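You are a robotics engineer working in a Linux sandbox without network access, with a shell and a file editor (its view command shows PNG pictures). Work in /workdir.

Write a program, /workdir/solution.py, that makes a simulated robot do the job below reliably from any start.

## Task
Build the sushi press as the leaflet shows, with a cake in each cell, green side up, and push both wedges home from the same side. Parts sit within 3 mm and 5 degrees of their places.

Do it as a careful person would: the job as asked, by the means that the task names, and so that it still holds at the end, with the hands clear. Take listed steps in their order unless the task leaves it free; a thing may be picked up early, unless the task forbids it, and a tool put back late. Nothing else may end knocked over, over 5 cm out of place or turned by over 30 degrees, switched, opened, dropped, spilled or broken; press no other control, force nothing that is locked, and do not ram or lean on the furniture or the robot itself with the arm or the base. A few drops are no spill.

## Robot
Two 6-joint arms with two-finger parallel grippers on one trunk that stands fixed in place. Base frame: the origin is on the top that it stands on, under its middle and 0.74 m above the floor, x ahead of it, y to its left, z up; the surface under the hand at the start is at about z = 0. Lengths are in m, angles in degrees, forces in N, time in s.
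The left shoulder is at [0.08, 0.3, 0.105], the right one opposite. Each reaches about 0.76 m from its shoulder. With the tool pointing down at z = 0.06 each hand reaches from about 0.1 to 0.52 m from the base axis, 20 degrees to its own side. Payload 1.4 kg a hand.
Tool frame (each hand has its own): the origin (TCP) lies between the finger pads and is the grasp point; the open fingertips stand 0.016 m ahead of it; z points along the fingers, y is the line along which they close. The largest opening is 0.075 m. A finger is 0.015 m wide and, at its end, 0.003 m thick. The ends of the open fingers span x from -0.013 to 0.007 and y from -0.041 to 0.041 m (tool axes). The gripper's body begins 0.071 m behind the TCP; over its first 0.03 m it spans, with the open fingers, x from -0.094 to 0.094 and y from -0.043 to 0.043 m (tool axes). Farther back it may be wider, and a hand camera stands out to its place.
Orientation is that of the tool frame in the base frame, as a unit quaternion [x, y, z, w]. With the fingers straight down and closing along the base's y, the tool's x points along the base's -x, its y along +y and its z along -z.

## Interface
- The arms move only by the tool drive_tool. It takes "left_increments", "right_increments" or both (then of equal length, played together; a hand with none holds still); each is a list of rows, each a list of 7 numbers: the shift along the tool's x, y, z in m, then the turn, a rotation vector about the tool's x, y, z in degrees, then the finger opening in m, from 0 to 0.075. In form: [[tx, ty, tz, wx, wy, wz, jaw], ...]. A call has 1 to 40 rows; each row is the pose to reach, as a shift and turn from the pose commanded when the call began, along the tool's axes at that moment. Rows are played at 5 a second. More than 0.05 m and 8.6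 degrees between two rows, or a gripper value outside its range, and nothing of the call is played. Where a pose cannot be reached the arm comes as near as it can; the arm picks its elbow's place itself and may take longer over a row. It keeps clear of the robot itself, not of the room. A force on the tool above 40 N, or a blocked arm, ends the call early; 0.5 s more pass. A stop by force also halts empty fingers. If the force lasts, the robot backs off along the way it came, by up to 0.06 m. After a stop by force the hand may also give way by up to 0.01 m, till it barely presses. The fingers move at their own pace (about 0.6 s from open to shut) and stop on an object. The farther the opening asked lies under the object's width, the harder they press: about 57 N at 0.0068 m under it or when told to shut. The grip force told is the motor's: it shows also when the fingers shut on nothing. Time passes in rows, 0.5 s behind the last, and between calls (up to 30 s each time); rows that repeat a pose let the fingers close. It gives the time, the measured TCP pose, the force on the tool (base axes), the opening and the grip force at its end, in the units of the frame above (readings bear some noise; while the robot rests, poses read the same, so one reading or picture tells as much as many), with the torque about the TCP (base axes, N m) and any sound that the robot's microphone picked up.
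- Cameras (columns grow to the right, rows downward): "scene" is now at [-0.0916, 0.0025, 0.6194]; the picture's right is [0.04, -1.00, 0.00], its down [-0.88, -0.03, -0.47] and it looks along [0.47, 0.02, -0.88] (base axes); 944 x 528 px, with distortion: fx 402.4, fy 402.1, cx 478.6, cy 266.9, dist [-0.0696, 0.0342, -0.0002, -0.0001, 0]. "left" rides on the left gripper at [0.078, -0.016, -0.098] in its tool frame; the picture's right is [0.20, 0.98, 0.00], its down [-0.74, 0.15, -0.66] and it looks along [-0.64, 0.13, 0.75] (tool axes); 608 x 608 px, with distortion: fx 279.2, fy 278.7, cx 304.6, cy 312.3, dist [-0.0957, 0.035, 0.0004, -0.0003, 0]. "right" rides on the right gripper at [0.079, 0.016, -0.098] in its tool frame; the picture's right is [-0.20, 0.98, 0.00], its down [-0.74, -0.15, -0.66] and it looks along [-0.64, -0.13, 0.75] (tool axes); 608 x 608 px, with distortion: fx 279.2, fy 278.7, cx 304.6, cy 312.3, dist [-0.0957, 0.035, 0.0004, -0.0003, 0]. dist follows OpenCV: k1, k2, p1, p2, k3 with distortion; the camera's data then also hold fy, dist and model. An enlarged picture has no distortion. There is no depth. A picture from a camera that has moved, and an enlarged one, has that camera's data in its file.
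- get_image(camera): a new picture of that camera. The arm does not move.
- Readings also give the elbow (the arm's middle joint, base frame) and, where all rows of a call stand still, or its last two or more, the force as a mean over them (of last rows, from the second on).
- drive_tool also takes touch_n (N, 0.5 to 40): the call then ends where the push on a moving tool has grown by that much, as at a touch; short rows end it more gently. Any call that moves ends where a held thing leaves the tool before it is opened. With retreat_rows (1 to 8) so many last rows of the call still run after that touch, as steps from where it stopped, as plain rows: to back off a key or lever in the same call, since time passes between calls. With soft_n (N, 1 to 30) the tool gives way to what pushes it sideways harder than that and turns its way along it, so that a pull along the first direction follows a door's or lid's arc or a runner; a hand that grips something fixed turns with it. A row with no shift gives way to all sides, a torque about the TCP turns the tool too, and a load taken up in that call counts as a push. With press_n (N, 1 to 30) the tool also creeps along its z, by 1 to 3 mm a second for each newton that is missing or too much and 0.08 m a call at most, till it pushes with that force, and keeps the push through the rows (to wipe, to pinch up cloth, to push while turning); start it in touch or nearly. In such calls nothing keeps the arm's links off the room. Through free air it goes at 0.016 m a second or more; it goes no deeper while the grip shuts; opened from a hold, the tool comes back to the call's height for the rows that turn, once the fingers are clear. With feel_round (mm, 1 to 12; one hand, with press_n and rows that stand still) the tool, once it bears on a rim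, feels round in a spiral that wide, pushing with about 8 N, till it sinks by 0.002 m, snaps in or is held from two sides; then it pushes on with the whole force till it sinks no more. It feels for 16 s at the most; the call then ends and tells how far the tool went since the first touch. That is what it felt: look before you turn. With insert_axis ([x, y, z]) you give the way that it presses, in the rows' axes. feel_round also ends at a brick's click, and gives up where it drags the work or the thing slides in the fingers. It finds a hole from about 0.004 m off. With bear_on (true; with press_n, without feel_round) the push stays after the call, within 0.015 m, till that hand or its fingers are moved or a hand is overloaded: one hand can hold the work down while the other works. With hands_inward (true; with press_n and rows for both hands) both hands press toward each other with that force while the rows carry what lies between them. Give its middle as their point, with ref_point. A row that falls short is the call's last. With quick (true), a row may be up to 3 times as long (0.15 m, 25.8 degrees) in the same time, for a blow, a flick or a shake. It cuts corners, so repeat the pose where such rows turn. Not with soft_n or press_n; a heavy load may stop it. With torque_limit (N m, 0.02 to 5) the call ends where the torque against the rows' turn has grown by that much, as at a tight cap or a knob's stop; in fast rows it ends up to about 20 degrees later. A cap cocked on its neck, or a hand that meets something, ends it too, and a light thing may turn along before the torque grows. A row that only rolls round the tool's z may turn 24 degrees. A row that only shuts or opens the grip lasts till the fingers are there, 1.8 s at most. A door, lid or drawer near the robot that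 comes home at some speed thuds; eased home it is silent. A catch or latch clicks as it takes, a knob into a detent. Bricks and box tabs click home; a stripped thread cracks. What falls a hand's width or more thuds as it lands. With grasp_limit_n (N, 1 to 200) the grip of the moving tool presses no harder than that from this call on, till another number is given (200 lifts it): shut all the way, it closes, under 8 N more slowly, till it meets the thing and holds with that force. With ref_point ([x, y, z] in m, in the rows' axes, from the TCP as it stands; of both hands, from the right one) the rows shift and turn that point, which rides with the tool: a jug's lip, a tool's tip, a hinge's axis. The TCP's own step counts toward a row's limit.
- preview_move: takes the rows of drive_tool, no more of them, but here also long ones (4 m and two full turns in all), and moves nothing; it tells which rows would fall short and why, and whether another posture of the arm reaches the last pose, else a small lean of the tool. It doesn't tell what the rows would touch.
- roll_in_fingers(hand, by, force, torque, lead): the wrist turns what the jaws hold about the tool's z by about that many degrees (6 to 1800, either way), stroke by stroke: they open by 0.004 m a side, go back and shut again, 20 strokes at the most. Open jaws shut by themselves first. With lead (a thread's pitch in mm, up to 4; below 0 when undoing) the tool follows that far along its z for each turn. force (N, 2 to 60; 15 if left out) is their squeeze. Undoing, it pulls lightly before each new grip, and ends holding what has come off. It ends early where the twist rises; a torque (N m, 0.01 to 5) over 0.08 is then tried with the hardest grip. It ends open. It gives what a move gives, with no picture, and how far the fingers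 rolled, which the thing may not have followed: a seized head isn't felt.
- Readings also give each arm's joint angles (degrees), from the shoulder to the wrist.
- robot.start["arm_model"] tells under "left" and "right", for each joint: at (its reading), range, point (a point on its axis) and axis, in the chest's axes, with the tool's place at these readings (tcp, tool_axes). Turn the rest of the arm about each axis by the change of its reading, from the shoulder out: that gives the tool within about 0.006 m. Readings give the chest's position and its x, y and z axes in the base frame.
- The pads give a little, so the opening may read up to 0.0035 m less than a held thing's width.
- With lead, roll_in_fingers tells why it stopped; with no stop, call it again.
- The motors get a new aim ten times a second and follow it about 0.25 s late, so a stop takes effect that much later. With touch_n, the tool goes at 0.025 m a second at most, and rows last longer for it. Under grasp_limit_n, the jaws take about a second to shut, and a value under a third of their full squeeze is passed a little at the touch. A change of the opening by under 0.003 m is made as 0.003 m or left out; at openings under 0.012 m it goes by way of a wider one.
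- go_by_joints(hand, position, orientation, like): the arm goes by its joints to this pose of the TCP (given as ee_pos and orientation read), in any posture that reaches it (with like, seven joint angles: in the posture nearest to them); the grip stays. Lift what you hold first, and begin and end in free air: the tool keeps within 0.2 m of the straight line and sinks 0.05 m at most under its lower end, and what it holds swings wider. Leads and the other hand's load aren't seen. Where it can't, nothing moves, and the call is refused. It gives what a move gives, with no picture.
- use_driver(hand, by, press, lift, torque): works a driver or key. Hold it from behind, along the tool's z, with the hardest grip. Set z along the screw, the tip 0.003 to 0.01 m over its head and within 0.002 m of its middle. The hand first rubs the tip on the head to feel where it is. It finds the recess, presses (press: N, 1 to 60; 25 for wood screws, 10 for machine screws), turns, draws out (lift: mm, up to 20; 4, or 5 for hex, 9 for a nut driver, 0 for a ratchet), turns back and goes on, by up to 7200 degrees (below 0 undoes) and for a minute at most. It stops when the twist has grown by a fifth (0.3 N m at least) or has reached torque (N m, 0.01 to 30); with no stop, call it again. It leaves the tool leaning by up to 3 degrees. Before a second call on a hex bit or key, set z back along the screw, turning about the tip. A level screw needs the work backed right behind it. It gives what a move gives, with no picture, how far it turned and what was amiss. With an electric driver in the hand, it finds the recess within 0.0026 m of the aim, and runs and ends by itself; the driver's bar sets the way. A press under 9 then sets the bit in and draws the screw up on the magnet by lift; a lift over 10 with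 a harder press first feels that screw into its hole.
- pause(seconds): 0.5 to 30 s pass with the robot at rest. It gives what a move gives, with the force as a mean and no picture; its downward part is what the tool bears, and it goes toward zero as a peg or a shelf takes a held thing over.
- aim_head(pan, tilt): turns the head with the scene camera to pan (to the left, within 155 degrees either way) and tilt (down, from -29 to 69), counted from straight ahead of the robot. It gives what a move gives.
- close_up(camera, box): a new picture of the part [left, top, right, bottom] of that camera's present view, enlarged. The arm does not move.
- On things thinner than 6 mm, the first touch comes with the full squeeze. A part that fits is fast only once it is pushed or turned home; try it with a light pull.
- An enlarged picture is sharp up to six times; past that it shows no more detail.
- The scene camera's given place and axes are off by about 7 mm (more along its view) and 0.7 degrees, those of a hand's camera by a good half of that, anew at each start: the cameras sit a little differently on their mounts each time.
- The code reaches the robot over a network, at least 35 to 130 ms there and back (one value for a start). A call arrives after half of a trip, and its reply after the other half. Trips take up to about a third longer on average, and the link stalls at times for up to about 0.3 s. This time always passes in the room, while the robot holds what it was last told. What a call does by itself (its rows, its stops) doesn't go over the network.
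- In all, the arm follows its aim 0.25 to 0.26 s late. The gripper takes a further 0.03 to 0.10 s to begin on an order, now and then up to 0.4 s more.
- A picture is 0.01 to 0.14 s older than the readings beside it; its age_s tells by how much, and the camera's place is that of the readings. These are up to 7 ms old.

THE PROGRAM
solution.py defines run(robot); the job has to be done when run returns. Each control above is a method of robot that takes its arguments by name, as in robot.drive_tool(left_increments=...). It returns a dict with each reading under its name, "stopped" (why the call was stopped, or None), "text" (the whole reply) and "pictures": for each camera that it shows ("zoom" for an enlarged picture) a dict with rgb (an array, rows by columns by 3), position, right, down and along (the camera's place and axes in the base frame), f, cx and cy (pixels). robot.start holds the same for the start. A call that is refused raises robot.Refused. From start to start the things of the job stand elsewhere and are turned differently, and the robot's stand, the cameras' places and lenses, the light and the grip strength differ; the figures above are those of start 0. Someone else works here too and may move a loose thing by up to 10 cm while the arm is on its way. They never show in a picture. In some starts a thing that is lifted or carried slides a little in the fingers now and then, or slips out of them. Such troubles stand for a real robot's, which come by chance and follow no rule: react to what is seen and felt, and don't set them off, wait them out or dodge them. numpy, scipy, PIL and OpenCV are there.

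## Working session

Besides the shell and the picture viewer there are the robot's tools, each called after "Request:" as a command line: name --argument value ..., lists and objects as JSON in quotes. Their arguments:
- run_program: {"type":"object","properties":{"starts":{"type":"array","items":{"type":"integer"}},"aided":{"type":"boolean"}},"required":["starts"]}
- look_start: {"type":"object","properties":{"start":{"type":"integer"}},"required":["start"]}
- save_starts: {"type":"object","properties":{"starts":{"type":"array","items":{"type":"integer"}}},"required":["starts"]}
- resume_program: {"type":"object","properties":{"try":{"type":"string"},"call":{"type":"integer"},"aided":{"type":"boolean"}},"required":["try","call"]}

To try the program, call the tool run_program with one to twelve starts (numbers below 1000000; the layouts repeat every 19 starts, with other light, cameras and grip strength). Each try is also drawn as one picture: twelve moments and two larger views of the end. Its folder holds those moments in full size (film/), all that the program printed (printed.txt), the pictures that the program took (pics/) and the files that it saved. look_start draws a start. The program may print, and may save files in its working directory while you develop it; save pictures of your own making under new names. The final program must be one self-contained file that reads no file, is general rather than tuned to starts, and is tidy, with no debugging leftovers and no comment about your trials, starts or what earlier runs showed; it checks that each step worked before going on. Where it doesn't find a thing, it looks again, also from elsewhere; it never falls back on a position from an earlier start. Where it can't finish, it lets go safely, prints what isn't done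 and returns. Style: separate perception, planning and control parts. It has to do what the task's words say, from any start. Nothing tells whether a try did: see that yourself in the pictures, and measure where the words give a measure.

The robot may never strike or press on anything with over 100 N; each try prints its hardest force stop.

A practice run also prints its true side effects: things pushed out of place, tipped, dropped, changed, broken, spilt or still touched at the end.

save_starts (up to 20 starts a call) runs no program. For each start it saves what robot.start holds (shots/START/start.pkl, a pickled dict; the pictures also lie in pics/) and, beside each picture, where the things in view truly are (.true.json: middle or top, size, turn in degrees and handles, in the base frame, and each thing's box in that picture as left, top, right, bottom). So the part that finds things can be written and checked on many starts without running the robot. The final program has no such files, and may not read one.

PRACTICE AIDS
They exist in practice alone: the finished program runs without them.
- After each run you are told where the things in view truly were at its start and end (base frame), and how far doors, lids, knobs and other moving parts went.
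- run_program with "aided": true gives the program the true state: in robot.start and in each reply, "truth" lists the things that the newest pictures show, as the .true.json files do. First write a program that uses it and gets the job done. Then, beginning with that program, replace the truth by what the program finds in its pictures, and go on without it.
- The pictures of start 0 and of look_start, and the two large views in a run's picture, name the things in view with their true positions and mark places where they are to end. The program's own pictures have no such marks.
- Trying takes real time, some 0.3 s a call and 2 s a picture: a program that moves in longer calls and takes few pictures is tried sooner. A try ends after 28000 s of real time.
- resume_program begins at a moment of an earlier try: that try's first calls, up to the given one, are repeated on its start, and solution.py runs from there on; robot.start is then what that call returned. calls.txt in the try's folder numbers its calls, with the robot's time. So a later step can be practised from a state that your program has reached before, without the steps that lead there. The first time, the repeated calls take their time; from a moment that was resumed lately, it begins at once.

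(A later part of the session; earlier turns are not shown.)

```bash
cd /workdir && cat src/10_geometry.py src/20_solids.py src/24_shapes.py
```

```text
import functools
import itertools
import math

import cv2
import numpy as np
from scipy import ndimage
from scipy.spatial import ConvexHull
from scipy.spatial.transform import Rotation

# ======================================================================================
# Geometry
# ======================================================================================
MM = 0.001
DEG = math.pi / 180
X, Y, Z = np.eye(3)


def unit(v):
    v = np.asarray(v, float)
    return v / max(np.linalg.norm(v), 1e-12)


def rotation(vector):
    return cv2.Rodrigues(np.asarray(vector, float))[0]


def rotation_vector(matrix):
    return Rotation.from_matrix(matrix).as_rotvec()


def pose(position=(0, 0, 0), turn=None):
    T = np.eye(4)
    T[:3, 3] = position
    if turn is not None:
        T[:3, :3] = turn
    return T


def shift(x=0.0, y=0.0, z=0.0):
    return pose((x, y, z))


def turn(axis, angle):
    return pose(turn=rotation(np.asarray(axis, float) * angle))


def inverse(T):
    return pose(-T[:3, :3].T @ T[:3, 3], T[:3, :3].T)


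def apply(T, points):
    return np.asarray(points) @ T[:3, :3].T + T[:3, 3]


def from_twist(v):
    return pose(v[:3], rotation(v[3:]))


def to_twist(T):
    return np.r_[T[:3, 3], rotation_vector(T[:3, :3])]


def distance(A, B):
    """Shift (m) and turn (rad) between two poses."""
    cosine = (np.trace(A[:3, :3].T @ B[:3, :3]) - 1) / 2
    return float(np.linalg.norm(A[:3, 3] - B[:3, 3])), math.acos(min(1.0, max(-1.0, cosine)))


def blend(A, B, share):
    spin = rotation_vector(A[:3, :3].T @ B[:3, :3])
    return pose(A[:3, 3] + share * (B[:3, 3] - A[:3, 3]), A[:3, :3] @ rotation(share * spin))


def line(A, B, step, angle_step):
    """Poses along the straight way from A (left out) to B."""
    length, angle = distance(A, B)
    count = max(1, math.ceil(length / step - 1e-6), math.ceil(angle / angle_step - 1e-6))
    return [blend(A, B, (i + 1) / count) for i in range(count)]


def moved(T, offset):
    return pose(T[:3, 3] + offset, T[:3, :3])


def skew(points):
    """The matrices of the cross products with points."""
    return np.asarray(points, float)[..., [[0, 2, 1], [2, 0, 0], [1, 0, 0]]] * [[0, -1, 1], [1, 0, -1], [-1, 1, 0]]


def frame(position, z, y):
    """The pose whose z axis is given and whose y axis is as near as it can be to the given one."""
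    z = unit(z)
    x = unit(skew(y) @ z)
    return pose(position, np.column_stack([x, skew(z) @ x, z]))


# ======================================================================================
# Perception: shapes made of convex solids
# ======================================================================================
OTHER, PALE, ORANGE, DARK, BOARD, GREEN, RICE, TABLE = range(8)


class Solid:
    """A convex piece of one material, given by its corners in mm."""

    def __init__(self, corners, material=OTHER):
        corners = np.asarray(corners, float) * MM
        hull = ConvexHull(corners)
        self.corners, self.material, self.facets = corners[hull.vertices], material, corners[hull.simplices]
        self.facet_normals = hull.equations[:, :3]
        first = np.unique(np.round(hull.equations, 5) + 0.0, axis=0, return_index=True)[1]
        self.planes = hull.equations[first]

    def edges(self):
        on_face = np.abs(self.corners @ self.planes[:, :3].T + self.planes[:, 3]) < 1e-6
        shared = on_face.astype(int) @ on_face.T.astype(int)
        return [(self.corners[i], self.corners[j]) for i, j in zip(*np.nonzero(np.triu(shared, 1) >= 2))]


def block(xs, ys, zs, material=OTHER):
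    return Solid([(x, y, z) for x in xs for y in ys for z in zs], material)


def loft(layers, material=OTHER):
    """The hull of rectangles (xs, ys, z)."""
    return Solid([(x, y, z) for xs, ys, z in layers for x in xs for y in ys], material)


def prism(outline, ys, material=OTHER):
    """An outline in x and z, drawn out along y."""
    return Solid([(x, y, z) for x, z in outline for y in ys], material)


def both(half, middle=0.0):
    return middle - half, middle + half


class Shape:
    """A union of solids. Given a spacing, it gets points along its true edges and over its faces."""

    def __init__(self, solids, spacing=None):
        self.solids = solids
        most = max(len(s.planes) for s in solids)
        self.planes = np.array([np.vstack([s.planes] + [s.planes[:1]] * (most - len(s.planes))) for s in solids])
        self.materials = np.array([s.material for s in solids])
        self.corners = np.vstack([s.corners for s in solids])
        self.low, self.high = self.corners.min(0), self.corners.max(0)
        self.centre, self.radius = (self.low + self.high) / 2, np.linalg.norm(self.high - self.low) / 2
        if spacing:
            self._find_edges(spacing)
            self._find_faces()

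    def material_at(self, points):
        inside = ((points @ self.planes[..., :3].reshape(-1, 3).T).reshape(len(points), *self.planes.shape[:2])
                  + self.planes[..., 3]).max(2) < 0
        return np.where(inside.any(1), self.materials[inside.argmax(1)], -1)

    def _find_edges(self, spacing):
        """Keeps the solids' edges that are creases or borders between materials in the union."""
        angles = (np.arange(48) + 0.5) * 2 * math.pi / 48
        found, taken = [], set()
        for a, b in (edge for solid in self.solids for edge in solid.edges()):
            length = np.linalg.norm(b - a)
            count, tangent = round(length / spacing - 0.2), (b - a) / length
            if count < 1:
                continue
            u = unit(np.cross(tangent, Z if abs(tangent[2]) < 0.9 else X))
            ring = np.outer(np.cos(angles), u) + np.outer(np.sin(angles), np.cross(tangent, u))
            points = a + np.outer((np.arange(count) + 0.5) / count, b - a)
            around = self.material_at((points[:, None] + 0.15 * MM * ring).reshape(-1, 3)).reshape(count, -1)
            for point, material in zip(points, around):
                full = material >= 0
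                starts, ends = np.nonzero(full & ~np.roll(full, 1))[0], np.nonzero(full & ~np.roll(full, -1))[0]
                key = tuple(np.round(point / (0.5 * spacing))) + tuple(np.round(np.abs(tangent), 1)) + (full.sum(),)
                if len(starts) != 1 or key in taken:
                    continue
                i, j = starts[0], ends[0]
                if full.sum() != 24 or material[i] != material[j]:
                    taken.add(key)
                    found.append((point, tangent, (unit(ring[i] + ring[i - 1]), unit(ring[j] + ring[(j + 1) % 48])),
                                  (-np.cross(tangent, ring[i]), np.cross(tangent, ring[j])),
                                  (material[i], material[j])))
        self.points, self.tangents, self.flanks, self.normals, self.flank_materials = map(np.array, zip(*found))
        self.blunt = (self.normals[:, 0] * self.normals[:, 1]).sum(1) > math.cos(55 * DEG)
        self.blunt &= self.flank_materials[:, 0] == self.flank_materials[:, 1]
        self.convex = (self.normals[:, 0] * self.flanks[:, 1]).sum(1) < -0.1

    def _find_faces(self, count=400):
        """Scatters points evenly over the outside of the union."""
        rng = np.random.default_rng(0)
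        facets = np.concatenate([s.facets for s in self.solids])
        normals = np.concatenate([s.facet_normals for s in self.solids])
        areas = np.linalg.norm(np.cross(facets[:, 1] - facets[:, 0], facets[:, 2] - facets[:, 0]), axis=1)
        which = rng.choice(len(facets), count, p=areas / areas.sum())
        points = np.einsum('nk,nki->ni', rng.dirichlet(np.ones(3), count), facets[which])
        outside = self.material_at(points + 0.3 * MM * normals[which]) < 0
        self.face_points, self.face_normals = points[outside], normals[which][outside]
        self.face_materials = self.material_at(self.face_points - 0.1 * MM * self.face_normals).clip(0)

    def entry(self, T, eye, points, grow=0.0):
        """Where the rays from the eye enter the shape at pose T, in shares of the way to the points; and which solid."""
        back = inverse(T)
        origin, rays = apply(back, eye), (points - eye) @ T[:3, :3]
        share, which = np.full(len(points), np.inf), np.zeros(len(points), int)
        to_centre = self.centre - origin
        along = rays @ to_centre / np.linalg.norm(rays, axis=1)
        near = np.nonzero(to_centre @ to_centre - along ** 2 < (self.radius + 2 * abs(grow)) ** 2)[0]
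        if len(near):
            gap = (grow - self.planes[..., :3] @ origin - self.planes[..., 3]).T.astype(np.float32)
            normals = self.planes[..., :3].transpose(1, 0, 2).astype(np.float32)
            rays = rays[near].astype(np.float32).T
            enter = np.zeros((len(self.solids), len(near)), np.float32)
            leave = np.full_like(enter, np.inf)
            for normal, height in zip(normals, gap):
                rate = normal @ rays
                rate[np.abs(rate) < 1e-12] = 1e-12
                t = height[:, None] / rate
                np.maximum(enter, t, out=enter, where=rate < 0)
                np.minimum(leave, t, out=leave, where=rate > 0)
            enter[enter >= leave] = np.inf
            share[near], which[near] = enter.min(0), enter.argmin(0)
        return share, which

# ======================================================================================
# Perception: the shapes of the parts (mm; x along, y across, z up from the middle of the underside)
# ======================================================================================
SLAB_TOP, FLOOR_TOP, POST_X, POST_HALF, MORTISE = 20, 26, 122, (10, 8), (105, 122.3)
GROOVE_Y, END_WALL_X, DIVIDER_X, CELL_PITCH = 33, 86, 28, 56


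def base_solids():
    (wide, deep), (low, high), root, neck = POST_HALF, MORTISE, SLAB_TOP - 0.6, FLOOR_TOP - 2
    solids = [block(both(139.6), both(57.6), (0.7, root), ORANGE),
              loft([(both(103.5), both(half), z) for half, z in ((27.2, root), (27.2, neck), (26.6, FLOOR_TOP))], PALE)]
    for s in (-1, 1):
        x, levels = s * POST_X, ((0, root), (0, neck), (0.8, FLOOR_TOP))
        solids += [loft([(both(103.5), (s * (38.7 + chamfer), s * 52), z) for chamfer, z in levels], ORANGE),
                   loft([((s * (103.7 + chamfer), s * 110), both(52), z) for chamfer, z in levels], ORANGE),
                   block(both(wide, x), both(deep), (root, low), PALE),
                   block((x - wide, x - 4.7), both(deep), (low, high), PALE),
                   block((x + 4.7, x + wide), both(deep), (low, high), PALE),
                   loft([(both(wide, x), both(deep), high), (both(wide, x), both(deep), 133.2),
                         (both(7.7, x), both(5.4), 138.9)], PALE)]
    return solids


def wall_solids(length, thickness, height, notches, upward):
    """A wall with notches (place, width) that have chamfered mouths, in its upper or its lower edge."""
    def level(h):
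        return h if upward else height - h
    root, end, ys = height - 19.4, length / 2, both(thickness / 2)
    solids = [block(both(end), ys, (level(0), level(root)), PALE)]
    xs = [-end] + [x for place, width in notches for x in both(width / 2, place)] + [end]
    for a, b in zip(xs[::2], xs[1::2]):
        outline = [(a, root), (b, root), (a, height - 3), (b, height - 3),
                   (a + 1.5 * (a > -end), height), (b - 1.5 * (b < end), height)]
        solids.append(prism([(x, level(h)) for x, h in outline], ys, PALE))
    return solids


def lid_solids():
    feet = [loft([(both(22.9, x), both(25.7), 0), (both(24.4, x), both(27.2), 3), (both(24.4, x), both(27.2), 16)], PALE)
            for x in (-CELL_PITCH, 0, CELL_PITCH)]
    return feet + [block(both(81), both(14.8), (16, 26), PALE), block(both(60), both(7.9), (26, 38), PALE)]


def bar_solids():
    solids = [block(both(POST_X - 11), both(15), (0, 14), ORANGE)]
    for s in (-1, 1):
        solids.append(block((s * (POST_X + 11), s * 141), both(15), (0, 14), ORANGE))
        solids += [block(both(11, s * POST_X), (t * 9, t * 15), (0, 14), ORANGE) for t in (-1, 1)]
    return solids


def wedge_solids():
    sections = ((-8.4, 4, 13.6), (26, 4, 10.1), (30, 2.6, 8.3))
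    return [block(both(6.9), (-30, -8.4), (0, 19.9), DARK),
            Solid([(s * half, y, z) for y, half, top in sections for s in (-1, 1) for z in (0, top)], DARK)]


def cake_solids():
    section = ((4.5, 21.5), (4.5, 27.2), (1.8, 29.8))
    stalks = [prism([(x + s * half, z) for half, z in section for s in (-1, 1)], both(24.5), GREEN) for x in range(-18, 19, 9)]
    return [block(both(22.5), both(25), (0, 21.5), RICE)] + stalks


CROSS_NOTCHES = [(-GROOVE_Y, 11.2), (GROOVE_Y, 11.2)]
LONG_NOTCHES = [(-END_WALL_X, 11.2), (-DIVIDER_X, 7.2), (DIVIDER_X, 7.2), (END_WALL_X, 11.2)]
BOARD_TOP = 8
SHAPES = {'base': Shape(base_solids(), 2.5 * MM),
          'long wall': Shape(wall_solids(206, 10, 44, LONG_NOTCHES, True), 2 * MM),
          'end wall': Shape(wall_solids(100, 10, 38, CROSS_NOTCHES, False), 2 * MM),
          'divider': Shape(wall_solids(100, 6, 38, CROSS_NOTCHES, False), 2 * MM),
          'cake': Shape(cake_solids(), 2 * MM),
          'lid': Shape(lid_solids(), 2 * MM),
          'bar': Shape(bar_solids(), 2 * MM),
          'wedge': Shape(wedge_solids(), 1 * MM),
          'mould board': Shape([block(both(130), both(130), (0, BOARD_TOP), BOARD)], 5 * MM),
          'cake board': Shape([block(both(130), both(150), (0, BOARD_TOP), BOARD)], 5 * MM),
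          'leaflet': Shape([prism([(0, 0), (3, 0), (149, 258), (152, 258)], both(210))], 6 * MM)}
LEAFLET_STAND = Shape([prism([(-5, 0), (144, 264), (200, 264), (200, 0)], both(216))])

# The ways in which each kind of part can lie, the usual one first, with the quarter turns that it takes to right it.
UPRIGHT, ON_FACE, ON_END, OVERTURNED = np.eye(4), turn(X, 90 * DEG), turn(Y, 90 * DEG), turn(X, math.pi)
WALL_RESTS = [(UPRIGHT, 0), (ON_FACE, 2), (ON_END, 1), (OVERTURNED, 2)]
RESTS = {'long wall': WALL_RESTS, 'end wall': WALL_RESTS, 'divider': WALL_RESTS,
         'cake': [(UPRIGHT, 0), (ON_FACE, 1), (ON_END, 1), (OVERTURNED, 2)],
         'lid': WALL_RESTS + [(turn(X, 131 * DEG), 3)],
         'bar': [(UPRIGHT, 0), (ON_FACE, 2)],
         'wedge': [(UPRIGHT, 0), (ON_END, 1), (inverse(ON_END), 1), (turn(Y, math.pi), 2), (ON_FACE, 1)]}
COUNTS = {'base': 1, 'mould board': 1, 'cake board': 1, 'long wall': 2, 'lid': 1, 'bar': 1, 'cake': 3,
          'end wall': 2, 'divider': 2, 'wedge': 2}


def lying(kind, rest, spot=(0, 0, 0), yaw=0.0):
    """The pose of a thing that lies that way with its middle over the spot."""
    shape = SHAPES[kind]
    middle = apply(rest, shape.centre)
    return pose(spot) @ turn(Z, yaw) @ shift(-middle[0], -middle[1], -apply(rest, shape.corners)[:, 2].min()) @ rest
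```

```bash
cd /workdir && cat src/22_robot_shapes.py src/30_vision.py
```

```text
# ======================================================================================
# Perception: the robot's own shape (mm, in the frames of its links)
# ======================================================================================
def skin(solids, spacing):
    """Points over the surface of solids."""
    points = []
    for solid in solids:
        for a, b, c in solid.facets:
            n = math.ceil(max(np.linalg.norm(e) for e in (b - a, c - b, a - c)) / spacing * 1.5)
            i, j = np.triu_indices(n + 1)
            points.append(a + np.outer(i / n, b - a) + np.outer((j - i) / n, c - a))
    points = np.vstack(points)
    first = np.unique(np.round(points / spacing), axis=0, return_index=True)[1]
    return np.vstack([points[first]] + [solid.corners for solid in solids])


def finger_solids(sign):
    """A finger whose pad lies in the plane y = 0."""
    layers = [((-4, 7), 3, 16), ((-18, 7), 7, 0), ((-39, 7), 14, -20), ((-60, 7), 21, -35),
              ((-97, 7), 28, -49), ((-97, 7), 28, -70)]
    layers = [(xs, (0, sign * thickness), z) for xs, thickness, z in layers]
    return [loft(layers[:3]), loft(layers[2:4]), loft(layers[3:])]


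def round_rod(radius, centre, zs):
    return Solid([(centre[0] + radius * math.cos(a), centre[1] + radius * math.sin(a), z)
                  for a in (np.arange(8) + 0.5) * math.pi / 4 for z in zs])


FINGERS = {sign: Shape(finger_solids(sign)) for sign in (1, -1)}
PALM = Shape([block((-97, 7), both(46), (-87, -62)), block((-100, -70), both(16), (-110, -87)),
              round_rod(31, (-44, 0), (-190, -87)), block((-15, 85), both(20), (-130, -113))])
CAMERA_BODY = Shape([block(both(22), both(22), (-28, -1))])
LINKS = {0: Shape([round_rod(42, (0, 0), (-105, -45)), block((-35, 55), both(42), (-45, 35))]),
         1: Shape([block(both(33), both(36), (30, 70)), block(both(27), both(28), (70, 190)),
                   block(both(36), both(42), (190, 302))]),
         2: Shape([block((-40, 75), both(48), (-40, 95)), block((70, 285), both(38), (25, 95))]),
         3: Shape([block((-35, 110), both(36), (-35, 100))])}
ROBOT_STAND = Shape([round_rod(56, (0, 0), (0, 60)), loft([(both(35), both(35), 60), ((-140, 10), both(60), 700)])]
                    + [block((22, 98), both(102, y), (0, 7)) for y in (300, -300)])



# ======================================================================================
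# Perception: pictures, and fitting shapes to their edges
# ======================================================================================
class Node:
    """Something whose pose is estimated: a camera, or a body with a shape. It may ride on another node."""

    def __init__(self, local, shape=None, carrier=None):
        self.local, self.shape, self.carrier = local, shape, carrier

    @property
    def T(self):
        return self.local if self.carrier is None else self.carrier.T @ self.local

    @T.setter
    def T(self, T):
        self.local = T if self.carrier is None else inverse(self.carrier.T) @ T

    def ride_on(self, carrier):
        T = self.T
        self.carrier = carrier
        self.T = T


def told_pose(picture):
    u, _, vt = np.linalg.svd(np.column_stack([picture['right'], picture['down'], picture['along']]))
    return pose(picture['position'], u @ vt)


# Colour of each material against the table's: mean, deviation and correlations of log(R/G), log(G/B) and log(G).
COLOURS = {PALE: ((0.16, 0.30, 0.05), (0.027, 0.038, 0.27), (0.84, -0.65, -0.49)),
           ORANGE: ((0.40, 0.44, -0.53), (0.05, 0.08, 0.27), (0.87, -0.22, -0.2)),
           DARK: ((0.29, 0.22, -0.9), (0.062, 0.087, 0.33), (0.91, -0.61, -0.63)),
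           BOARD: ((0.18, 0.14, -0.61), (0.028, 0.039, 0.24), (0.82, -0.53, -0.53)),
           GREEN: ((0.0, 0.49, 0.02), (0.046, 0.1, 0.18), (-0.23, -0.29, -0.37)),
           RICE: ((0.045, 0.067, -0.1), (0.037, 0.051, 0.3), (0.91, -0.65, -0.71)),
           TABLE: ((0.0, 0.0, -0.05), (0.018, 0.02, 0.17), (0.67, -0.45, -0.4))}
MISTAKEN_FOR = {OTHER: dict.fromkeys(range(8), 1.0), PALE: {RICE: 0.3}, ORANGE: {DARK: 0.7, BOARD: 0.4},
                DARK: {ORANGE: 0.6, BOARD: 0.6, OTHER: 0.4}, BOARD: {DARK: 0.6, RICE: 0.4}, GREEN: {PALE: 0.4},
                RICE: {TABLE: 0.9, OTHER: 0.5}, TABLE: {RICE: 0.9}}
LIKENESS = np.array([[1.0 if a == b else MISTAKEN_FOR[a].get(b, 0.0) for b in range(8)] for a in range(8)], np.float32)


def material_chances(rgb, white):
    """For each pixel, the chance of each material."""
    logs = np.log((rgb + 4) / (white + 4)).astype(np.float32)
    features = logs @ np.array([[1, 0, 0], [-1, 1, 1], [0, -1, 0]], np.float32)
    density = np.full(rgb.shape[:2] + (8,), 2.0, np.float32)
    for material, (mean, deviation, (a, b, c)) in COLOURS.items():
        covariance = np.outer(deviation, deviation) * [[1, a, b], [a, 1, c], [b, c, 1]] + np.diag([0.01, 0.01, 0.1]) ** 2
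        root = np.linalg.inv(np.linalg.cholesky(covariance))
        squares = (((features - np.float32(mean)) @ root.T.astype(np.float32)) ** 2).sum(-1)
        density[..., material] = np.linalg.det(root) * (1 + squares / 4) ** -3.5
    return density / density.sum(-1, keepdims=True)


class View:
    """An enlarged picture, the camera node that took it, and the parts of the robot that hid things in it."""

    def __init__(self, picture, camera, screens=(), slack=1.5 * MM):
        self.camera, self.screens, self.slack = camera, list(screens), slack
        self.focal = np.full(2, float(picture['f']))
        self.middle = np.array([picture['cx'], picture['cy']], float) - 0.5
        self.rgb = np.ascontiguousarray(picture['rgb'][..., :3])
        self.size = np.array(self.rgb.shape[1::-1])
        self.smooth = cv2.GaussianBlur(self.rgb.astype(np.float32), (0, 0), 0.7)
        self.coarse = cv2.GaussianBlur(self.smooth, (0, 0), 0.8)[::2, ::2]
        self.chances = self.likeness = None

    def table_colour(self):
        """The colour of the table: the least warm of the larger areas in front of the robot. None if too little shows."""
        rows, columns = np.indices(self.coarse.shape[:2])
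        spots = self.on_level(2 * np.stack([columns, rows], -1), 0.0)
        near = (np.abs(spots[..., 0] - 0.27) < 0.2) & (np.abs(spots[..., 1]) < 0.4) & ~self.covered([], 10 * MM)
        colours = self.coarse[near & (self.coarse[..., 1] > 50)]
        if len(colours) < 2000:
            return None
        warmth = np.log(colours[:, 0] / np.maximum(colours[:, 2], 1))
        return np.median(colours[warmth < np.percentile(warmth, 10) + 0.12], axis=0)

    def classify(self, white):
        self.chances = material_chances(self.coarse, white)
        self.likeness = self.chances @ LIKENESS.T

    def look_up(self, layers, pixels, which):
        columns = np.clip((pixels[..., 0] * 0.5 + 0.5).astype(int), 0, layers.shape[1] - 1)
        rows = np.clip((pixels[..., 1] * 0.5 + 0.5).astype(int), 0, layers.shape[0] - 1)
        return layers[rows, columns, which]

    def covered(self, bodies, margin):
        """The coarse pixels that the robot or these bodies cover."""
        mask, back = np.zeros(self.coarse.shape[:2], np.uint8), inverse(self.camera.T)
        for node, grow in [(b, margin) for b in bodies] + [(s, margin + self.slack) for s in self.screens]:
            for solid in node.shape.solids:
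                local = apply(back @ node.T, solid.corners)
                if local[:, 2].max() > 0.02:
                    local[:, 2] = np.maximum(local[:, 2], 0.02)
                    outline = cv2.convexHull(np.clip(self.pixels(local) / 2, -2e4, 2e4).round().astype(np.int32))
                    cv2.fillConvexPoly(mask, outline, 1)
                    cv2.polylines(mask, [outline], True, 1, int(np.clip(grow * self.focal[0] / local[:, 2].mean(), 1, 100)))
        return mask > 0

    def pixels(self, local):
        return local[..., :2] / np.maximum(local[..., 2:], 1e-3) * self.focal + self.middle

    def project(self, points):
        return self.pixels(apply(inverse(self.camera.T), points))

    def inside(self, pixels, border=3):
        return ((pixels > border) & (pixels < self.size - 1 - border)).all(-1)

    def shows(self, body):
        return self.inside(self.project(apply(body.T, body.shape.points[::8]))).any()

    def rays(self, pixels):
        flat = (np.asarray(pixels, float) - self.middle) / self.focal
        return np.concatenate([flat, np.ones_like(flat[..., :1])], -1) @ self.camera.T[:3, :3].T

    def on_level(self, pixels, height):
        rays, eye = self.rays(pixels), self.camera.T[:3, 3]
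        return eye + rays * ((height - eye[2]) / np.minimum(rays[..., 2:], -1e-3))

    def unhidden(self, points, bodies):
        eye = self.camera.T[:3, 3]
        seen = in_sight(eye, points, bodies, -0.1 * MM)
        seen[seen] = in_sight(eye, points[seen], self.screens, self.slack)
        return seen

    def materials_toward(self, points, bodies):
        """The material of the first body that each ray through the points meets."""
        nearest, materials = np.full(len(points), np.inf), np.full(len(points), TABLE)
        for body in in_the_way(bodies, self.camera.T[:3, 3], points):
            share, which = body.shape.entry(body.T, self.camera.T[:3, 3], points)
            materials = np.where(share < nearest, body.shape.materials[which], materials)
            nearest = np.minimum(share, nearest)
        return materials


def in_the_way(nodes, eye, points):
    """The nodes that the rays from the eye through the points may meet."""
    if not len(points) or not nodes:
        return []
    rays = (points - eye) / np.linalg.norm(points - eye, axis=1, keepdims=True)
    centres = np.array([apply(node.T, node.shape.centre) for node in nodes]) - eye
    reach = np.array([node.shape.radius for node in nodes]) + 6 * MM
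    met = (centres ** 2).sum(1) - np.maximum((rays @ centres.T).max(0), 0) ** 2 < reach ** 2
    return [node for node, near in zip(nodes, met) if near]


def in_sight(eye, points, nodes, grow):
    """Which points the nodes, grown by that much, leave in sight of the eye."""
    seen = np.ones(len(points), bool)
    for node in in_the_way(nodes, eye, points):
        seen[seen] = node.shape.entry(node.T, eye, points[seen], grow)[0] > 1
    return seen


def sample(image, pixels):
    grid = pixels.reshape(len(pixels), -1, 2).astype(np.float32)
    values = cv2.remap(image, grid, None, cv2.INTER_LINEAR, borderMode=cv2.BORDER_REPLICATE)
    return values.reshape(*pixels.shape[:-1], *image.shape[2:])


class Trace:
    """The visible edge points of one body in one view, and the picture's edges near them."""

    def __init__(self, view, body, bodies, most=700):
        self.view, self.body = view, body
        shape, T = body.shape, inverse(view.camera.T) @ body.T
        local = apply(T, shape.points)
        rays = local / np.linalg.norm(local, axis=1, keepdims=True)
        facing = -np.einsum('nki,ni->nk', shape.normals @ T[:3, :3].T, rays)
        end_on = np.abs(((shape.tangents @ T[:3, :3].T) * rays).sum(1)) > 0.97
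        shown = (facing.max(1) > 0) & ~end_on & ~(shape.blunt & (facing.min(1) > 0))
        keep = np.nonzero((local[:, 2] > 0.02) & view.inside(view.pixels(local)) & shown)[0]
        keep = keep[::max(1, len(keep) // (2 * most))]
        keep = keep[view.unhidden(apply(body.T, shape.points[keep]), bodies)]
        self.index = keep[::max(1, round(len(keep) / most))]
        self.points, self.facing = shape.points[self.index], facing[self.index]
        self.grain = float(np.clip(0.35 * MM * view.focal[0] / np.median(local[:, 2]), 1.0, 2.5))
        if len(self.index):
            self._expect(bodies)

    def _frame(self):
        """Each point's pixel, the edge's direction there and its pixels to the mm."""
        view, T = self.view, inverse(self.view.camera.T) @ self.body.T
        origin = view.pixels(apply(T, self.points))
        along = view.pixels(apply(T, self.points + MM * self.body.shape.tangents[self.index])) - origin
        scale = np.linalg.norm(along, axis=1, keepdims=True)
        return origin, along / scale, scale

    def _expect(self, bodies):
        """What should show on the inner and on the outer side of each point."""
        view, shape, rows = self.view, self.body.shape, np.arange(len(self.index))
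        origin, along, _ = self._frame()
        front, across = self.facing.argmax(1), along[:, ::-1] * (1, -1)
        inward = view.project(apply(self.body.T, self.points + MM * shape.flanks[self.index, front])) - origin
        self.inward = np.sign((inward * across).sum(1))
        self.inner = shape.flank_materials[self.index][rows, front]
        beside = view.camera.T[:3, 3] + view.rays(origin - 3 * self.inward[:, None] * across)
        self.alike = view.materials_toward(beside, bodies) == self.inner

    def _colour_weights(self, grid):
        """How well the colours on both sides of each place across the edge suit it."""
        step, material = 3 * self.inward[:, None, None] * self.across[:, None], self.inner[:, None]
        inner = self.view.look_up(self.view.likeness, grid + step, material)
        outer = np.where(self.alike[:, None], self.view.look_up(self.view.likeness, grid - step, material),
                         1 - 0.85 * self.view.look_up(self.view.chances, grid - step, material))
        return 0.15 + 0.85 * inner * outer

    def measure(self, reach):
        """Looks across each edge point, that many pixels both ways."""
        view = self.view
        self.origin, along, scale = self._frame()
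        self.across = along[:, ::-1] * (1, -1)
        steps = np.arange(-reach - 2, reach + 3)
        grid = self.origin[:, None] + steps[:, None] * self.across[:, None]
        aside = (np.clip(0.8 * scale, 1.0, 3.0) * along)[:, None]
        rows = [sample(view.smooth, grid + k * aside) for k in (-1, 0, 1)]
        profile = sum(rows) / 3
        slope = np.linalg.norm(profile[:, 2:] - profile[:, :-2], axis=2) / 2
        drift = np.linalg.norm(rows[2] - rows[0], axis=2)[:, 1:-1] / (2 * np.linalg.norm(aside, axis=2))
        contrast = np.maximum(slope - drift, 0) / (profile[:, 1:-1].mean(2) + 40)
        before, here, after = slope[:, :-2], slope[:, 1:-1], slope[:, 2:]
        strength = np.where((here >= before) & (here > after), contrast[:, 1:-1], 0)
        self.strength = strength ** 2 / (strength ** 2 + 0.025 ** 2) * self._colour_weights(grid[:, 2:-2])
        self.offsets = steps[2:-2] + np.clip((after - before) / np.maximum(2 * (2 * here - before - after), 1e-6), -0.5, 0.5)
        best = np.argsort(-self.strength, axis=1)[:, :6]
        self.peak_strength = np.take_along_axis(self.strength, best, 1)
        self.peak_offsets = np.take_along_axis(self.offsets, best, 1)

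    def linearise(self):
        """How far each point has moved across its edge, and how that changes with the pose of each node concerned."""
        view, body = self.view, self.body
        T = inverse(view.camera.T) @ body.T
        local = apply(T, self.points)
        gone = ((view.pixels(local) - self.origin) * self.across).sum(1)
        g = self.across * view.focal / local[:, 2:]
        g = np.c_[g, -(g * local[:, :2]).sum(1) / local[:, 2]]
        h = g @ T[:3, :3]
        slopes = {body: np.c_[h, np.cross(self.points, h)], view.camera: -np.c_[g, np.cross(local, g)]}
        if body.carrier is not None:
            slopes[body.carrier] = slopes.get(body.carrier, 0) + slopes[body] @ adjoint(inverse(body.local))
        return gone, slopes

    def pull(self, gone, width):
        """The offset to the likely edge of each point, and how far it is to be trusted."""
        gaps = self.peak_offsets - gone[:, None]
        weights = self.peak_strength * np.exp(-0.5 * (gaps / (width * self.grain)) ** 2)
        total = weights.sum(1)
        return (weights * gaps).sum(1) / np.maximum(total, 1e-9), total / (total + 0.15), weights.max(1)


def spread(shifts, turns, about=None):
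    """The covariance of a pose from deviations (mm, degrees) along and round the axes of a frame given in its own."""
    C = np.diag(np.r_[np.broadcast_to(shifts, 3) * MM, np.broadcast_to(turns, 3) * DEG] ** 2)
    return C if about is None else adjoint(about) @ C @ adjoint(about).T


def adjoint(T):
    A = np.kron(np.eye(2), T[:3, :3])
    A[:3, 3:] = skew(T[:3, 3]) @ T[:3, :3]
    return A


class Prior:
    """What is known of a node's pose beforehand."""

    def __init__(self, node, covariance, mean=None):
        self.node, self.covariance, self.weight = node, covariance, np.linalg.inv(covariance)
        self.mean = node.T if mean is None else mean

    def error(self):
        return to_twist(inverse(self.mean) @ self.node.T)

    def cost(self):
        return float(self.error() @ self.weight @ self.error())


def noise(trace):
    """The deviation of one edge point in pixels, widened because neighbours err alike."""
    depth = np.linalg.norm(trace.view.camera.T[:3, 3] - trace.body.T[:3, 3])
    return (1.2 + 0.4 * MM * trace.view.focal[0] / max(depth, 0.1)) * max(1.0, len(trace.index) / 150) ** 0.5


def adjust(traces, priors, widths):
    """Moves the nodes that have a prior till the edges fit; gives each node's covariance."""
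    span = {prior.node: slice(6 * i, 6 * i + 6) for i, prior in enumerate(priors)}
    for width in widths:
        A, b = np.zeros((6 * len(span),) * 2), np.zeros(6 * len(span))
        for trace in traces:
            gone, slopes = trace.linearise()
            gap, trust, _ = trace.pull(gone, width)
            for node in span.keys() & slopes.keys():
                weighted = slopes[node].T * trust / (noise(trace) ** 2 + width ** 2)
                b[span[node]] += weighted @ gap
                for other in span.keys() & slopes.keys():
                    A[span[node], span[other]] += weighted @ slopes[other]
        for prior in priors:
            A[span[prior.node], span[prior.node]] += prior.weight
            b[span[prior.node]] -= prior.weight @ prior.error()
        step = np.linalg.solve(A, b)
        for node, part in span.items():
            node.T = node.T @ from_twist(step[part])
    C = np.linalg.inv(A)
    return {node: C[part, part] for node, part in span.items()}


def trace_all(pairs, bodies, reach, most=700):
    traces = [Trace(view, body, bodies, most) for view, body in pairs if view.shows(body)]
    traces = [trace for trace in traces if len(trace.index) >= 6]
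    for trace in traces:
        trace.measure(round(reach * trace.grain))
    return traces


def agreement(traces, width=1.2):
    """The share of the edge points that lie on an edge of the picture, and their number."""
    hits = [trace.pull(trace.linearise()[0], width)[2] for trace in traces]
    return (float(np.concatenate(hits).mean()), sum(map(len, hits))) if hits else (0.0, 0)


def refine(pairs, bodies, priors, reach=6):
    """Fits from a good start. Pairs are (view, body); bodies are all that may hide others."""
    traces = trace_all(pairs, bodies, reach)
    covariances = adjust(traces, priors, [reach / 2, reach / 3, 1.5, 1.5, 1.2, 1.2, 1.0, 1.0])
    return traces, covariances


def proposals(pairs, bodies, prior, count):
    """The likeliest distinct poses of one node within its prior."""
    node, root = prior.node, np.linalg.cholesky(prior.covariance)
    traces = trace_all(pairs, bodies, 1, max(60, 360 // len(pairs)))
    if not traces:
        return [node.T]
    J = np.vstack([trace.linearise()[1][node] for trace in traces]) @ root
    reach = int(np.clip(2.8 * np.percentile(np.linalg.norm(J, axis=1), 80), 6, 90))
    for trace in traces:
        trace.measure(reach)
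    strength = np.vstack([t.strength for t in traces])
    padded, rows = np.pad(strength, ((0, 0), (1, 1))), np.arange(len(J))
    rng = np.random.default_rng(0)
    draws = rng.normal(size=(2500, 6)) * rng.uniform(0.3, 1.4, (2500, 1))
    width = max(reach / 12, 1.5)
    while True:
        field = ndimage.grey_dilation(padded, structure=-0.35 * (np.arange(-int(2 * width), int(2 * width) + 1)[None] / width) ** 2)
        field = np.maximum(field, 0).astype(np.float32)
        columns = np.clip(np.rint(draws @ J.T).astype(int) + reach + 1, 0, 2 * reach + 2)
        score = field[rows, columns].mean(1) - 0.003 * (draws ** 2).sum(1)
        kept = []
        for i in np.argsort(-score)[:400]:
            if all(np.abs(J[::7] @ (draws[i] - k)).mean() > max(0.6 * width, 1.5) for k in kept):
                kept.append(draws[i])
            if len(kept) == 16:
                break
        if width <= 1.5:
            return [node.T @ from_twist(root @ k) for k in kept[:count]]
        jitter = np.linalg.cholesky(np.linalg.inv(J.T @ J / len(J) / (0.5 * width) ** 2 + 6 * np.eye(6)))
        draws = np.repeat(kept, 80, 0)
        draws += rng.normal(size=draws.shape) @ jitter.T * rng.uniform(0, 1.3, (len(draws), 1))
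        width = max(width / 1.7, 1.5)


def locate(pairs, bodies, prior, count=3):
    """Finds one node within its prior; gives the agreement, the number of edge points and the covariance."""
    node, results = prior.node, []
    for T in proposals(pairs, bodies, prior, count):
        node.T = T
        refine(pairs, bodies, [prior], 7)
        traces, covariances = refine(pairs, bodies, [prior], 4)
        share, number = agreement(traces)
        results.append((share - 0.002 * prior.cost(), share, number, covariances[node], node.T))
    _, share, number, covariance, node.T = max(results, key=lambda r: r[0])
    return share, number, covariance
```

```bash
cd /workdir && cat src/32_search.py src/34_world.py
```

```text
# ======================================================================================
# Perception: searching pictures for things
# ======================================================================================
MAIN_MATERIAL = {'base': PALE, 'mould board': BOARD, 'cake board': BOARD, 'cake': GREEN, 'bar': ORANGE, 'wedge': DARK}
SEARCH_ROUNDS = (('base',), ('mould board', 'cake board'), ('long wall', 'lid', 'bar', 'cake'),
                 ('end wall', 'divider'), ('wedge',))
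BOARDS = SEARCH_ROUNDS[1]


class Body(Node):
    """A thing on the table."""

    def __init__(self, kind, T):
        super().__init__(T, SHAPES[kind])
        self.kind, self.agreement, self.quality, self.rested = kind, 0.0, 0.0, []

    def middle(self):
        return apply(self.T, self.shape.centre)

    def corners(self):
        return apply(self.T, self.shape.corners)

    def level_spread(self, shifts, turns):
        """A covariance with deviations along and round the world's axes, at the thing's middle."""
        return spread(shifts, turns, inverse(self.T) @ pose(self.middle()))


class Ground:
    """The height of what is known to stand on the table."""

    def __init__(self, bodies):
        self.bodies = list(bodies)

    def height(self, spots):
        spots = np.c_[np.asarray(spots)[:, :2], np.zeros(len(spots))]
        eye, heights = np.r_[spots[:, :2].mean(0), 100.0], np.zeros(len(spots))
        for body in self.bodies:
            heights = np.maximum(heights, eye[2] * (1 - body.shape.entry(body.T, eye, spots)[0]))
        return heights

    def lift(self, body, eye):
        """Draws a body toward the eye till it no longer sinks into the ground; False if there was no need."""
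        points, toward = apply(body.T, body.shape.face_points), (eye - body.middle()) / (eye - body.middle())[2]
        for rise in np.arange(14) * MM:
            raised = points + rise * toward
            if (self.height(raised) - raised[:, 2] > 1.5 * MM).mean() < 0.02:
                body.T = moved(body.T, (rise + MM * (rise > 0)) * toward)
                return rise > 0
        return False

    def resting_prior(self, body, slack, twist):
        """Keeps a body flat on what is under it, unless that is uneven. Slack (mm) and twist (degrees) are level play."""
        middle, up = body.middle(), body.T[:3, np.abs(body.T[2, :3]).argmax()]
        lean = skew(up * np.sign(up[2])) @ Z
        level = pose(middle, rotation(lean)) @ pose(-middle) @ body.T
        corners = apply(level, body.shape.corners)
        bottom = corners[:, 2].min()
        feet = corners[corners[:, 2] < bottom + 3 * MM]
        heights = self.height(np.vstack([middle, feet + 0.08 * (middle - feet)]))
        if np.ptp(heights) < 2 * MM and np.linalg.norm(lean) < 7 * DEG and abs(heights[0] - bottom) < 12 * MM:
            play = 3 if body.kind == 'wedge' else 0.5
            return Prior(body, body.level_spread((slack, slack, 0.6), (play, play, twist)), moved(level, (heights[0] - bottom) * Z))
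        play = min(8.0, 0.3 / body.shape.radius)
        return Prior(body, body.level_spread((slack + 1, slack + 1, 4), (play, play, twist)))


class Evidence:
    """How each pixel of a view speaks for or against a material; what is explained already says nothing."""

    def __init__(self, view, known):
        self.view = view
        self.free = ~view.covered([b for b in known if b.kind not in BOARDS], 2 * MM)
        self.free[[0, -1]], self.free[:, [0, -1]] = False, False
        self.within, self.beside = (np.vstack(np.moveaxis(layers, -1, 0) * self.free)
                                    for layers in ((view.chances + view.likeness) / 2 - 0.5, 0.5 - view.chances))

    def score(self, shape, turns, spots, margin, detail):
        """For poses given as rotations and positions: how well the colours fit inside the outline and just beyond it."""
        view, camera, height = self.view, self.view.camera.T, len(self.free)
        turns, spots = camera[:3, :3].T @ turns, apply(inverse(camera), spots)
        eyes = np.float32(-(spots[:, None] @ turns)[:, 0])
        lens = np.array([[view.focal[0], 0, view.middle[0]], [0, view.focal[1], view.middle[1]], [0, 0, 2]])
        turns, spots = np.float32(lens @ turns), np.float32(spots @ lens.T)

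        def facing(points, normals):
            return eyes @ np.float32(normals.T) - np.float32((points * normals).sum(1))

        def mean(layers, points, materials, weights):
            u, v, w = (spots[:, k, None] + turns[..., k, :] @ np.float32(points.T) for k in range(3))
            values = cv2.remap(layers, u / w, np.clip(v / w, 0, height - 1) + np.float32(materials * height), cv2.INTER_NEAREST)
            return np.einsum('ij,ij->i', values, weights) / (weights.sum(1) + 1e-9)
        points, normals = shape.face_points[:detail], shape.face_normals[:detail]
        inside = mean(self.within, points, shape.face_materials[:detail], np.maximum(facing(points, normals), 0))
        rim = np.nonzero(shape.convex)[0]
        rim = rim[::max(1, round(0.8 * len(rim) / detail))]
        points, normals = shape.points[rim], shape.normals[rim]
        outline = np.float32(facing(points, normals[:, 0]) * facing(points, normals[:, 1]) < 0)
        outward = normals.sum(1) / np.linalg.norm(normals.sum(1), axis=1, keepdims=True)
        return inside + mean(self.beside, points + margin * outward, shape.flank_materials[rim, 0], outline)

    def seeds(self, kind, height, ground, zone, spacing, sharper):
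        """Spots of the zone where a thing's middle, at that height, would show near pixels of its colour."""
        view = self.view
        coloured = (view.chances[..., MAIN_MATERIAL.get(kind, PALE)] > 0.5) & self.free
        coloured = cv2.morphologyEx(coloured.astype(np.uint8), cv2.MORPH_OPEN, np.ones((2, 2), np.uint8))
        grid = np.stack(np.meshgrid(*[np.arange(low, high, spacing) for low, high in zone], [0.0]), -1).reshape(-1, 3)
        grid = grid[view.inside(view.project(grid + height * Z), -60)]
        for other in sharper:
            grid = grid[~other.inside(other.project(grid + height * Z), 50)]
        if not len(grid) or not coloured.any():
            return grid[:0]
        grid[:, 2] = ground.height(grid)
        away = cv2.distanceTransform(1 - coloured, cv2.DIST_L2, 3)[..., None] * 2
        pixels, depth = view.project(grid + height * Z), np.linalg.norm(grid - view.camera.T[:3, 3], axis=1)
        reach = {'base': 12, 'cake': 8, 'mould board': 30, 'cake board': 30}.get(kind, 3) * MM
        return grid[view.inside(pixels) & (view.look_up(away, pixels, 0) * depth / view.focal[0] < reach)][:30000]

    def sightings(self, kind, ground, zone, most, sharper):
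        """The poses that the colours suggest where no sharper view shows, each with its score."""
        shape, rng, found = SHAPES[kind], np.random.default_rng(0), []
        spacing = 15 * MM if kind in BOARDS else 10 * MM if kind == 'base' else 5.5 * MM
        margin, step = 0.6 * spacing, min(15 * DEG, 2 * spacing / shape.radius)
        for rest, turns in RESTS.get(kind, [(UPRIGHT, 0)]):
            T = lying(kind, rest)
            coloured = apply(T, shape.face_points[shape.face_materials == MAIN_MATERIAL.get(kind, PALE)])
            seeds = self.seeds(kind, np.median(coloured[:, 2]), ground, zone, spacing, sharper)
            if not len(seeds):
                continue
            yaws = np.arange(0, math.pi if kind != 'wedge' and abs(rest[2, 2]) > 0.9 else 2 * math.pi, step)
            scores = np.array([self.score(shape, P[:3, :3], seeds + P[:3, 3], margin, 64)
                               for P in (turn(Z, yaw) @ T for yaw in yaws)])
            for _ in range(most):
                i, j = np.unravel_index(scores.argmax(), scores.shape)
                if scores[i, j] < 0.2:
                    break
                spot, yaw = seeds[j], yaws[i]
                for width, slip in ((0.6, 0), (0.15, 0.3), (0.25, 0)):
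                    spots = spot + rng.normal(size=(120, 3)) * width * spacing * np.array([1, 1, 0])
                    spots += np.outer(rng.normal(size=120) * slip * shape.radius, (math.cos(yaw), math.sin(yaw), 0))
                    angles = yaw + rng.normal(size=120) * width * step
                    spins = Rotation.from_rotvec(np.outer(angles, Z)).as_matrix()
                    tried = self.score(shape, spins @ T[:3, :3], spots + spins @ T[:3, 3], 0.6 * margin, 150)
                    spot, yaw = spots[tried.argmax()], angles[tried.argmax()]
                for quarter in range(2 if kind == 'cake' else 1):
                    found.append((float(tried.max()) - 0.03 * (turns > 0), kind, lying(kind, rest, spot, yaw + quarter * 90 * DEG)))
                alike = np.abs(np.angle(np.exp(2j * math.pi * (yaws - yaws[i]) / (yaws[-1] + step)))) < 50 * DEG
                alike |= kind == 'cake'
                scores[np.ix_(alike, np.linalg.norm(seeds - seeds[j], axis=1) < 0.45 * shape.radius)] = -1
        return found


def overlap(a, b):
    """Whether two bodies claim the same space."""
    def inside(one, other):
        points = apply(inverse(other.T) @ one.T, one.shape.face_points)
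        return ((points > other.shape.low - 2 * MM) & (points < other.shape.high + 2 * MM)).all(1).mean()
    return max(inside(a, b), inside(b, a)) > 0.25


def search(wanted, views, known, zone, least=0.5):
    """Looks for things, given as {kind: how many}, that the known bodies don't explain. Gives the new bodies.

    The last view is the widest; large things are sighted in that one alone, small ones in the first that shows them.
    """
    ground, sightings = Ground(b for b in known if b.kind in ('base',) + BOARDS or b.carrier in known), []
    for number, view in enumerate(views if wanted else ()):
        evidence = Evidence(view, known)
        for kind, count in wanted.items():
            large = SHAPES[kind].radius > 75 * MM
            if not large or view is views[-1]:
                sightings += evidence.sightings(kind, ground, zone, count + 3, [] if large else views[:number])
    tried, fitted = [], []

    def worth_trying(score, body):
        rivals = [(s, other) for s, other in tried if overlap(body, other)]
        twin = any(other.kind == body.kind and np.less(distance(body.T, other.T @ flip), (10 * MM, 20 * DEG)).all()
                   for _, other in rivals for flip in symmetries(body.kind))
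        if rivals:
            return not twin and len(rivals) < 6 and score > rivals[0][0] - 0.2
        return sum(b.kind == body.kind and b.quality > least + 0.12 for b in best_of(fitted, wanted)) < wanted[body.kind]
    waiting = [(score, Body(kind, T)) for score, kind, T in sorted(sightings, key=lambda s: -s[0]) if score > 0.3]
    for score, body in waiting * 2:
        if body.agreement or not worth_trying(score, body):
            continue
        tried.append((score, Body(body.kind, body.T)))
        for _ in range(2):
            prior = ground.resting_prior(body, 2 + 0.02 * body.shape.radius / MM, min(6.0, 0.25 / body.shape.radius))
            body.agreement, number, _ = locate([(view, body) for view in views], known + [body], prior, 2)
            if body.agreement < 0.3 or not ground.lift(body, views[0].camera.T[:3, 3]):
                break
        body.quality = (0.75 * body.agreement + 0.25 * score) * number / (number + 8)
        if body.quality > least:
            fitted.append(body)
    return best_of(fitted, wanted)


def best_of(bodies, wanted):
    chosen = []
    for body in sorted(bodies, key=lambda b: -b.quality):
        if sum(b.kind == body.kind for b in chosen) < wanted[body.kind] and not any(overlap(body, b) for b in chosen):
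            chosen.append(body)
    return chosen


def symmetries(kind):
    return [np.eye(4)] if kind == 'wedge' else [np.eye(4), turn(Z, math.pi)]



# ======================================================================================
# Perception: what is known of the table
# ======================================================================================
class Slot:
    """A part's place in the base's frame, as the leaflet shows it.

    Counted in mm from there along `way`, the part is well outside at `clear` and meets its neighbours at `entry`.
    Where the fingers have no room, it may be let go short of its place by one of `drops`.
    """

    def __init__(self, name, kind, position, across, clear, entry, drops=(0,), way=Z):
        self.name, self.kind, self.way, self.body = name, kind, way, None
        self.local = pose(np.array(position) * MM) @ turn(Z, 90 * DEG * across)
        self.clear, self.entry, self.drops = clear * MM, entry * MM, np.array(drops) * MM

    def poses(self, base, out=0.0):
        """The equivalent poses of the part, that far out of its place."""
        return [base.T @ moved(self.local, out * self.way) @ flip for flip in symmetries(self.kind)]

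    def offset(self, base, body):
        """How the body lies against its place: the shift of its middle in the base's frame, and its turn."""
        T = min(self.poses(base), key=lambda T: distance(T, body.T)[1])
        return (body.middle() - apply(T, body.shape.centre)) @ base.T[:3, :3], distance(T, body.T)[1]


def leaflet_slots():
    sides = (('left', -1), ('right', 1))
    return ([Slot(f'{name} long wall', 'long wall', (0, s * GROOVE_Y, SLAB_TOP), False, 18, 6)
             for name, s in (('far', 1), ('near', -1))]
            + [Slot(f'{name} {kind}', kind, (s * x, 0, FLOOR_TOP), True, 46, 19.4, (0, 4, 8, 12))
               for kind, x in (('end wall', END_WALL_X), ('divider', DIVIDER_X)) for name, s in sides]
            + [Slot(f'{name} cake', 'cake', (s * CELL_PITCH, 0, FLOOR_TOP), False, 46, 38, (16, 19, 22, 25, 28))
               for name, s in (('middle', 0),) + sides]
            + [Slot('lid', 'lid', (0, 0, 56), False, 17, 8), Slot('bar', 'bar', (0, 0, 94), False, 54, 46)]
            + [Slot(f'{name} wedge', 'wedge', (s * POST_X, -6, 108), False, 41, 32, way=-Y) for name, s in sides])


FLOOR = Shape([block(both(2000), both(2000), (-500, 0))])
# Round the press's own part of the table nothing is looked at: the arms keep off the wall and high above the sides.
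WORK_ZONE = np.array([(-0.40, 0.34), (-0.62, 0.62)])
SURROUNDINGS = Shape([block((370, 900), both(1500), (0, 900))]
                     + [block(xs, (s * 625, s * 1500), (0, top)) for s in (-1, 1) for xs, top in (((-900, 400), 110), ((20, 400), 300))])


class World:
    """The things found so far. Parts in the press ride on its base, and a held part rides on the hand's camera."""

    def __init__(self):
        self.bodies, self.slots, self.home = [], leaflet_slots(), None

    def of_kind(self, *kinds):
        return [body for body in self.bodies if body.kind in kinds]

    @property
    def base(self):
        return self.of_kind('base')[0]

    def press(self):
        return [self.base] + [slot.body for slot in self.slots if slot.body]

    def loose(self):
        return [body for body in self.bodies if body.kind in RESTS and body.carrier is None]

    def missing(self, kinds):
        return {kind: COUNTS[kind] - len(self.of_kind(kind)) for kind in kinds if len(self.of_kind(kind)) < COUNTS[kind]}

    def zone(self):
        return WORK_ZONE + self.home[:2, None]

    def ground(self, without=None):
        return Ground(b for b in self.of_kind(*BOARDS) + self.press() if b is not without)

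    def seat(self, slot, body):
        nearest = min(slot.poses(self.base), key=lambda T: distance(T, body.T)[1])
        body.ride_on(self.base)
        body.T, slot.body = nearest, body

    def obstacles(self, without=None):
        nodes = [Node(np.eye(4), FLOOR), Node(np.eye(4), ROBOT_STAND)]
        if self.home is not None:
            nodes.append(Node(pose(self.home), SURROUNDINGS))
        return nodes + [Node(body.T, LEAFLET_STAND) if body.kind == 'leaflet' else body
                        for body in self.bodies if body is not without]
```

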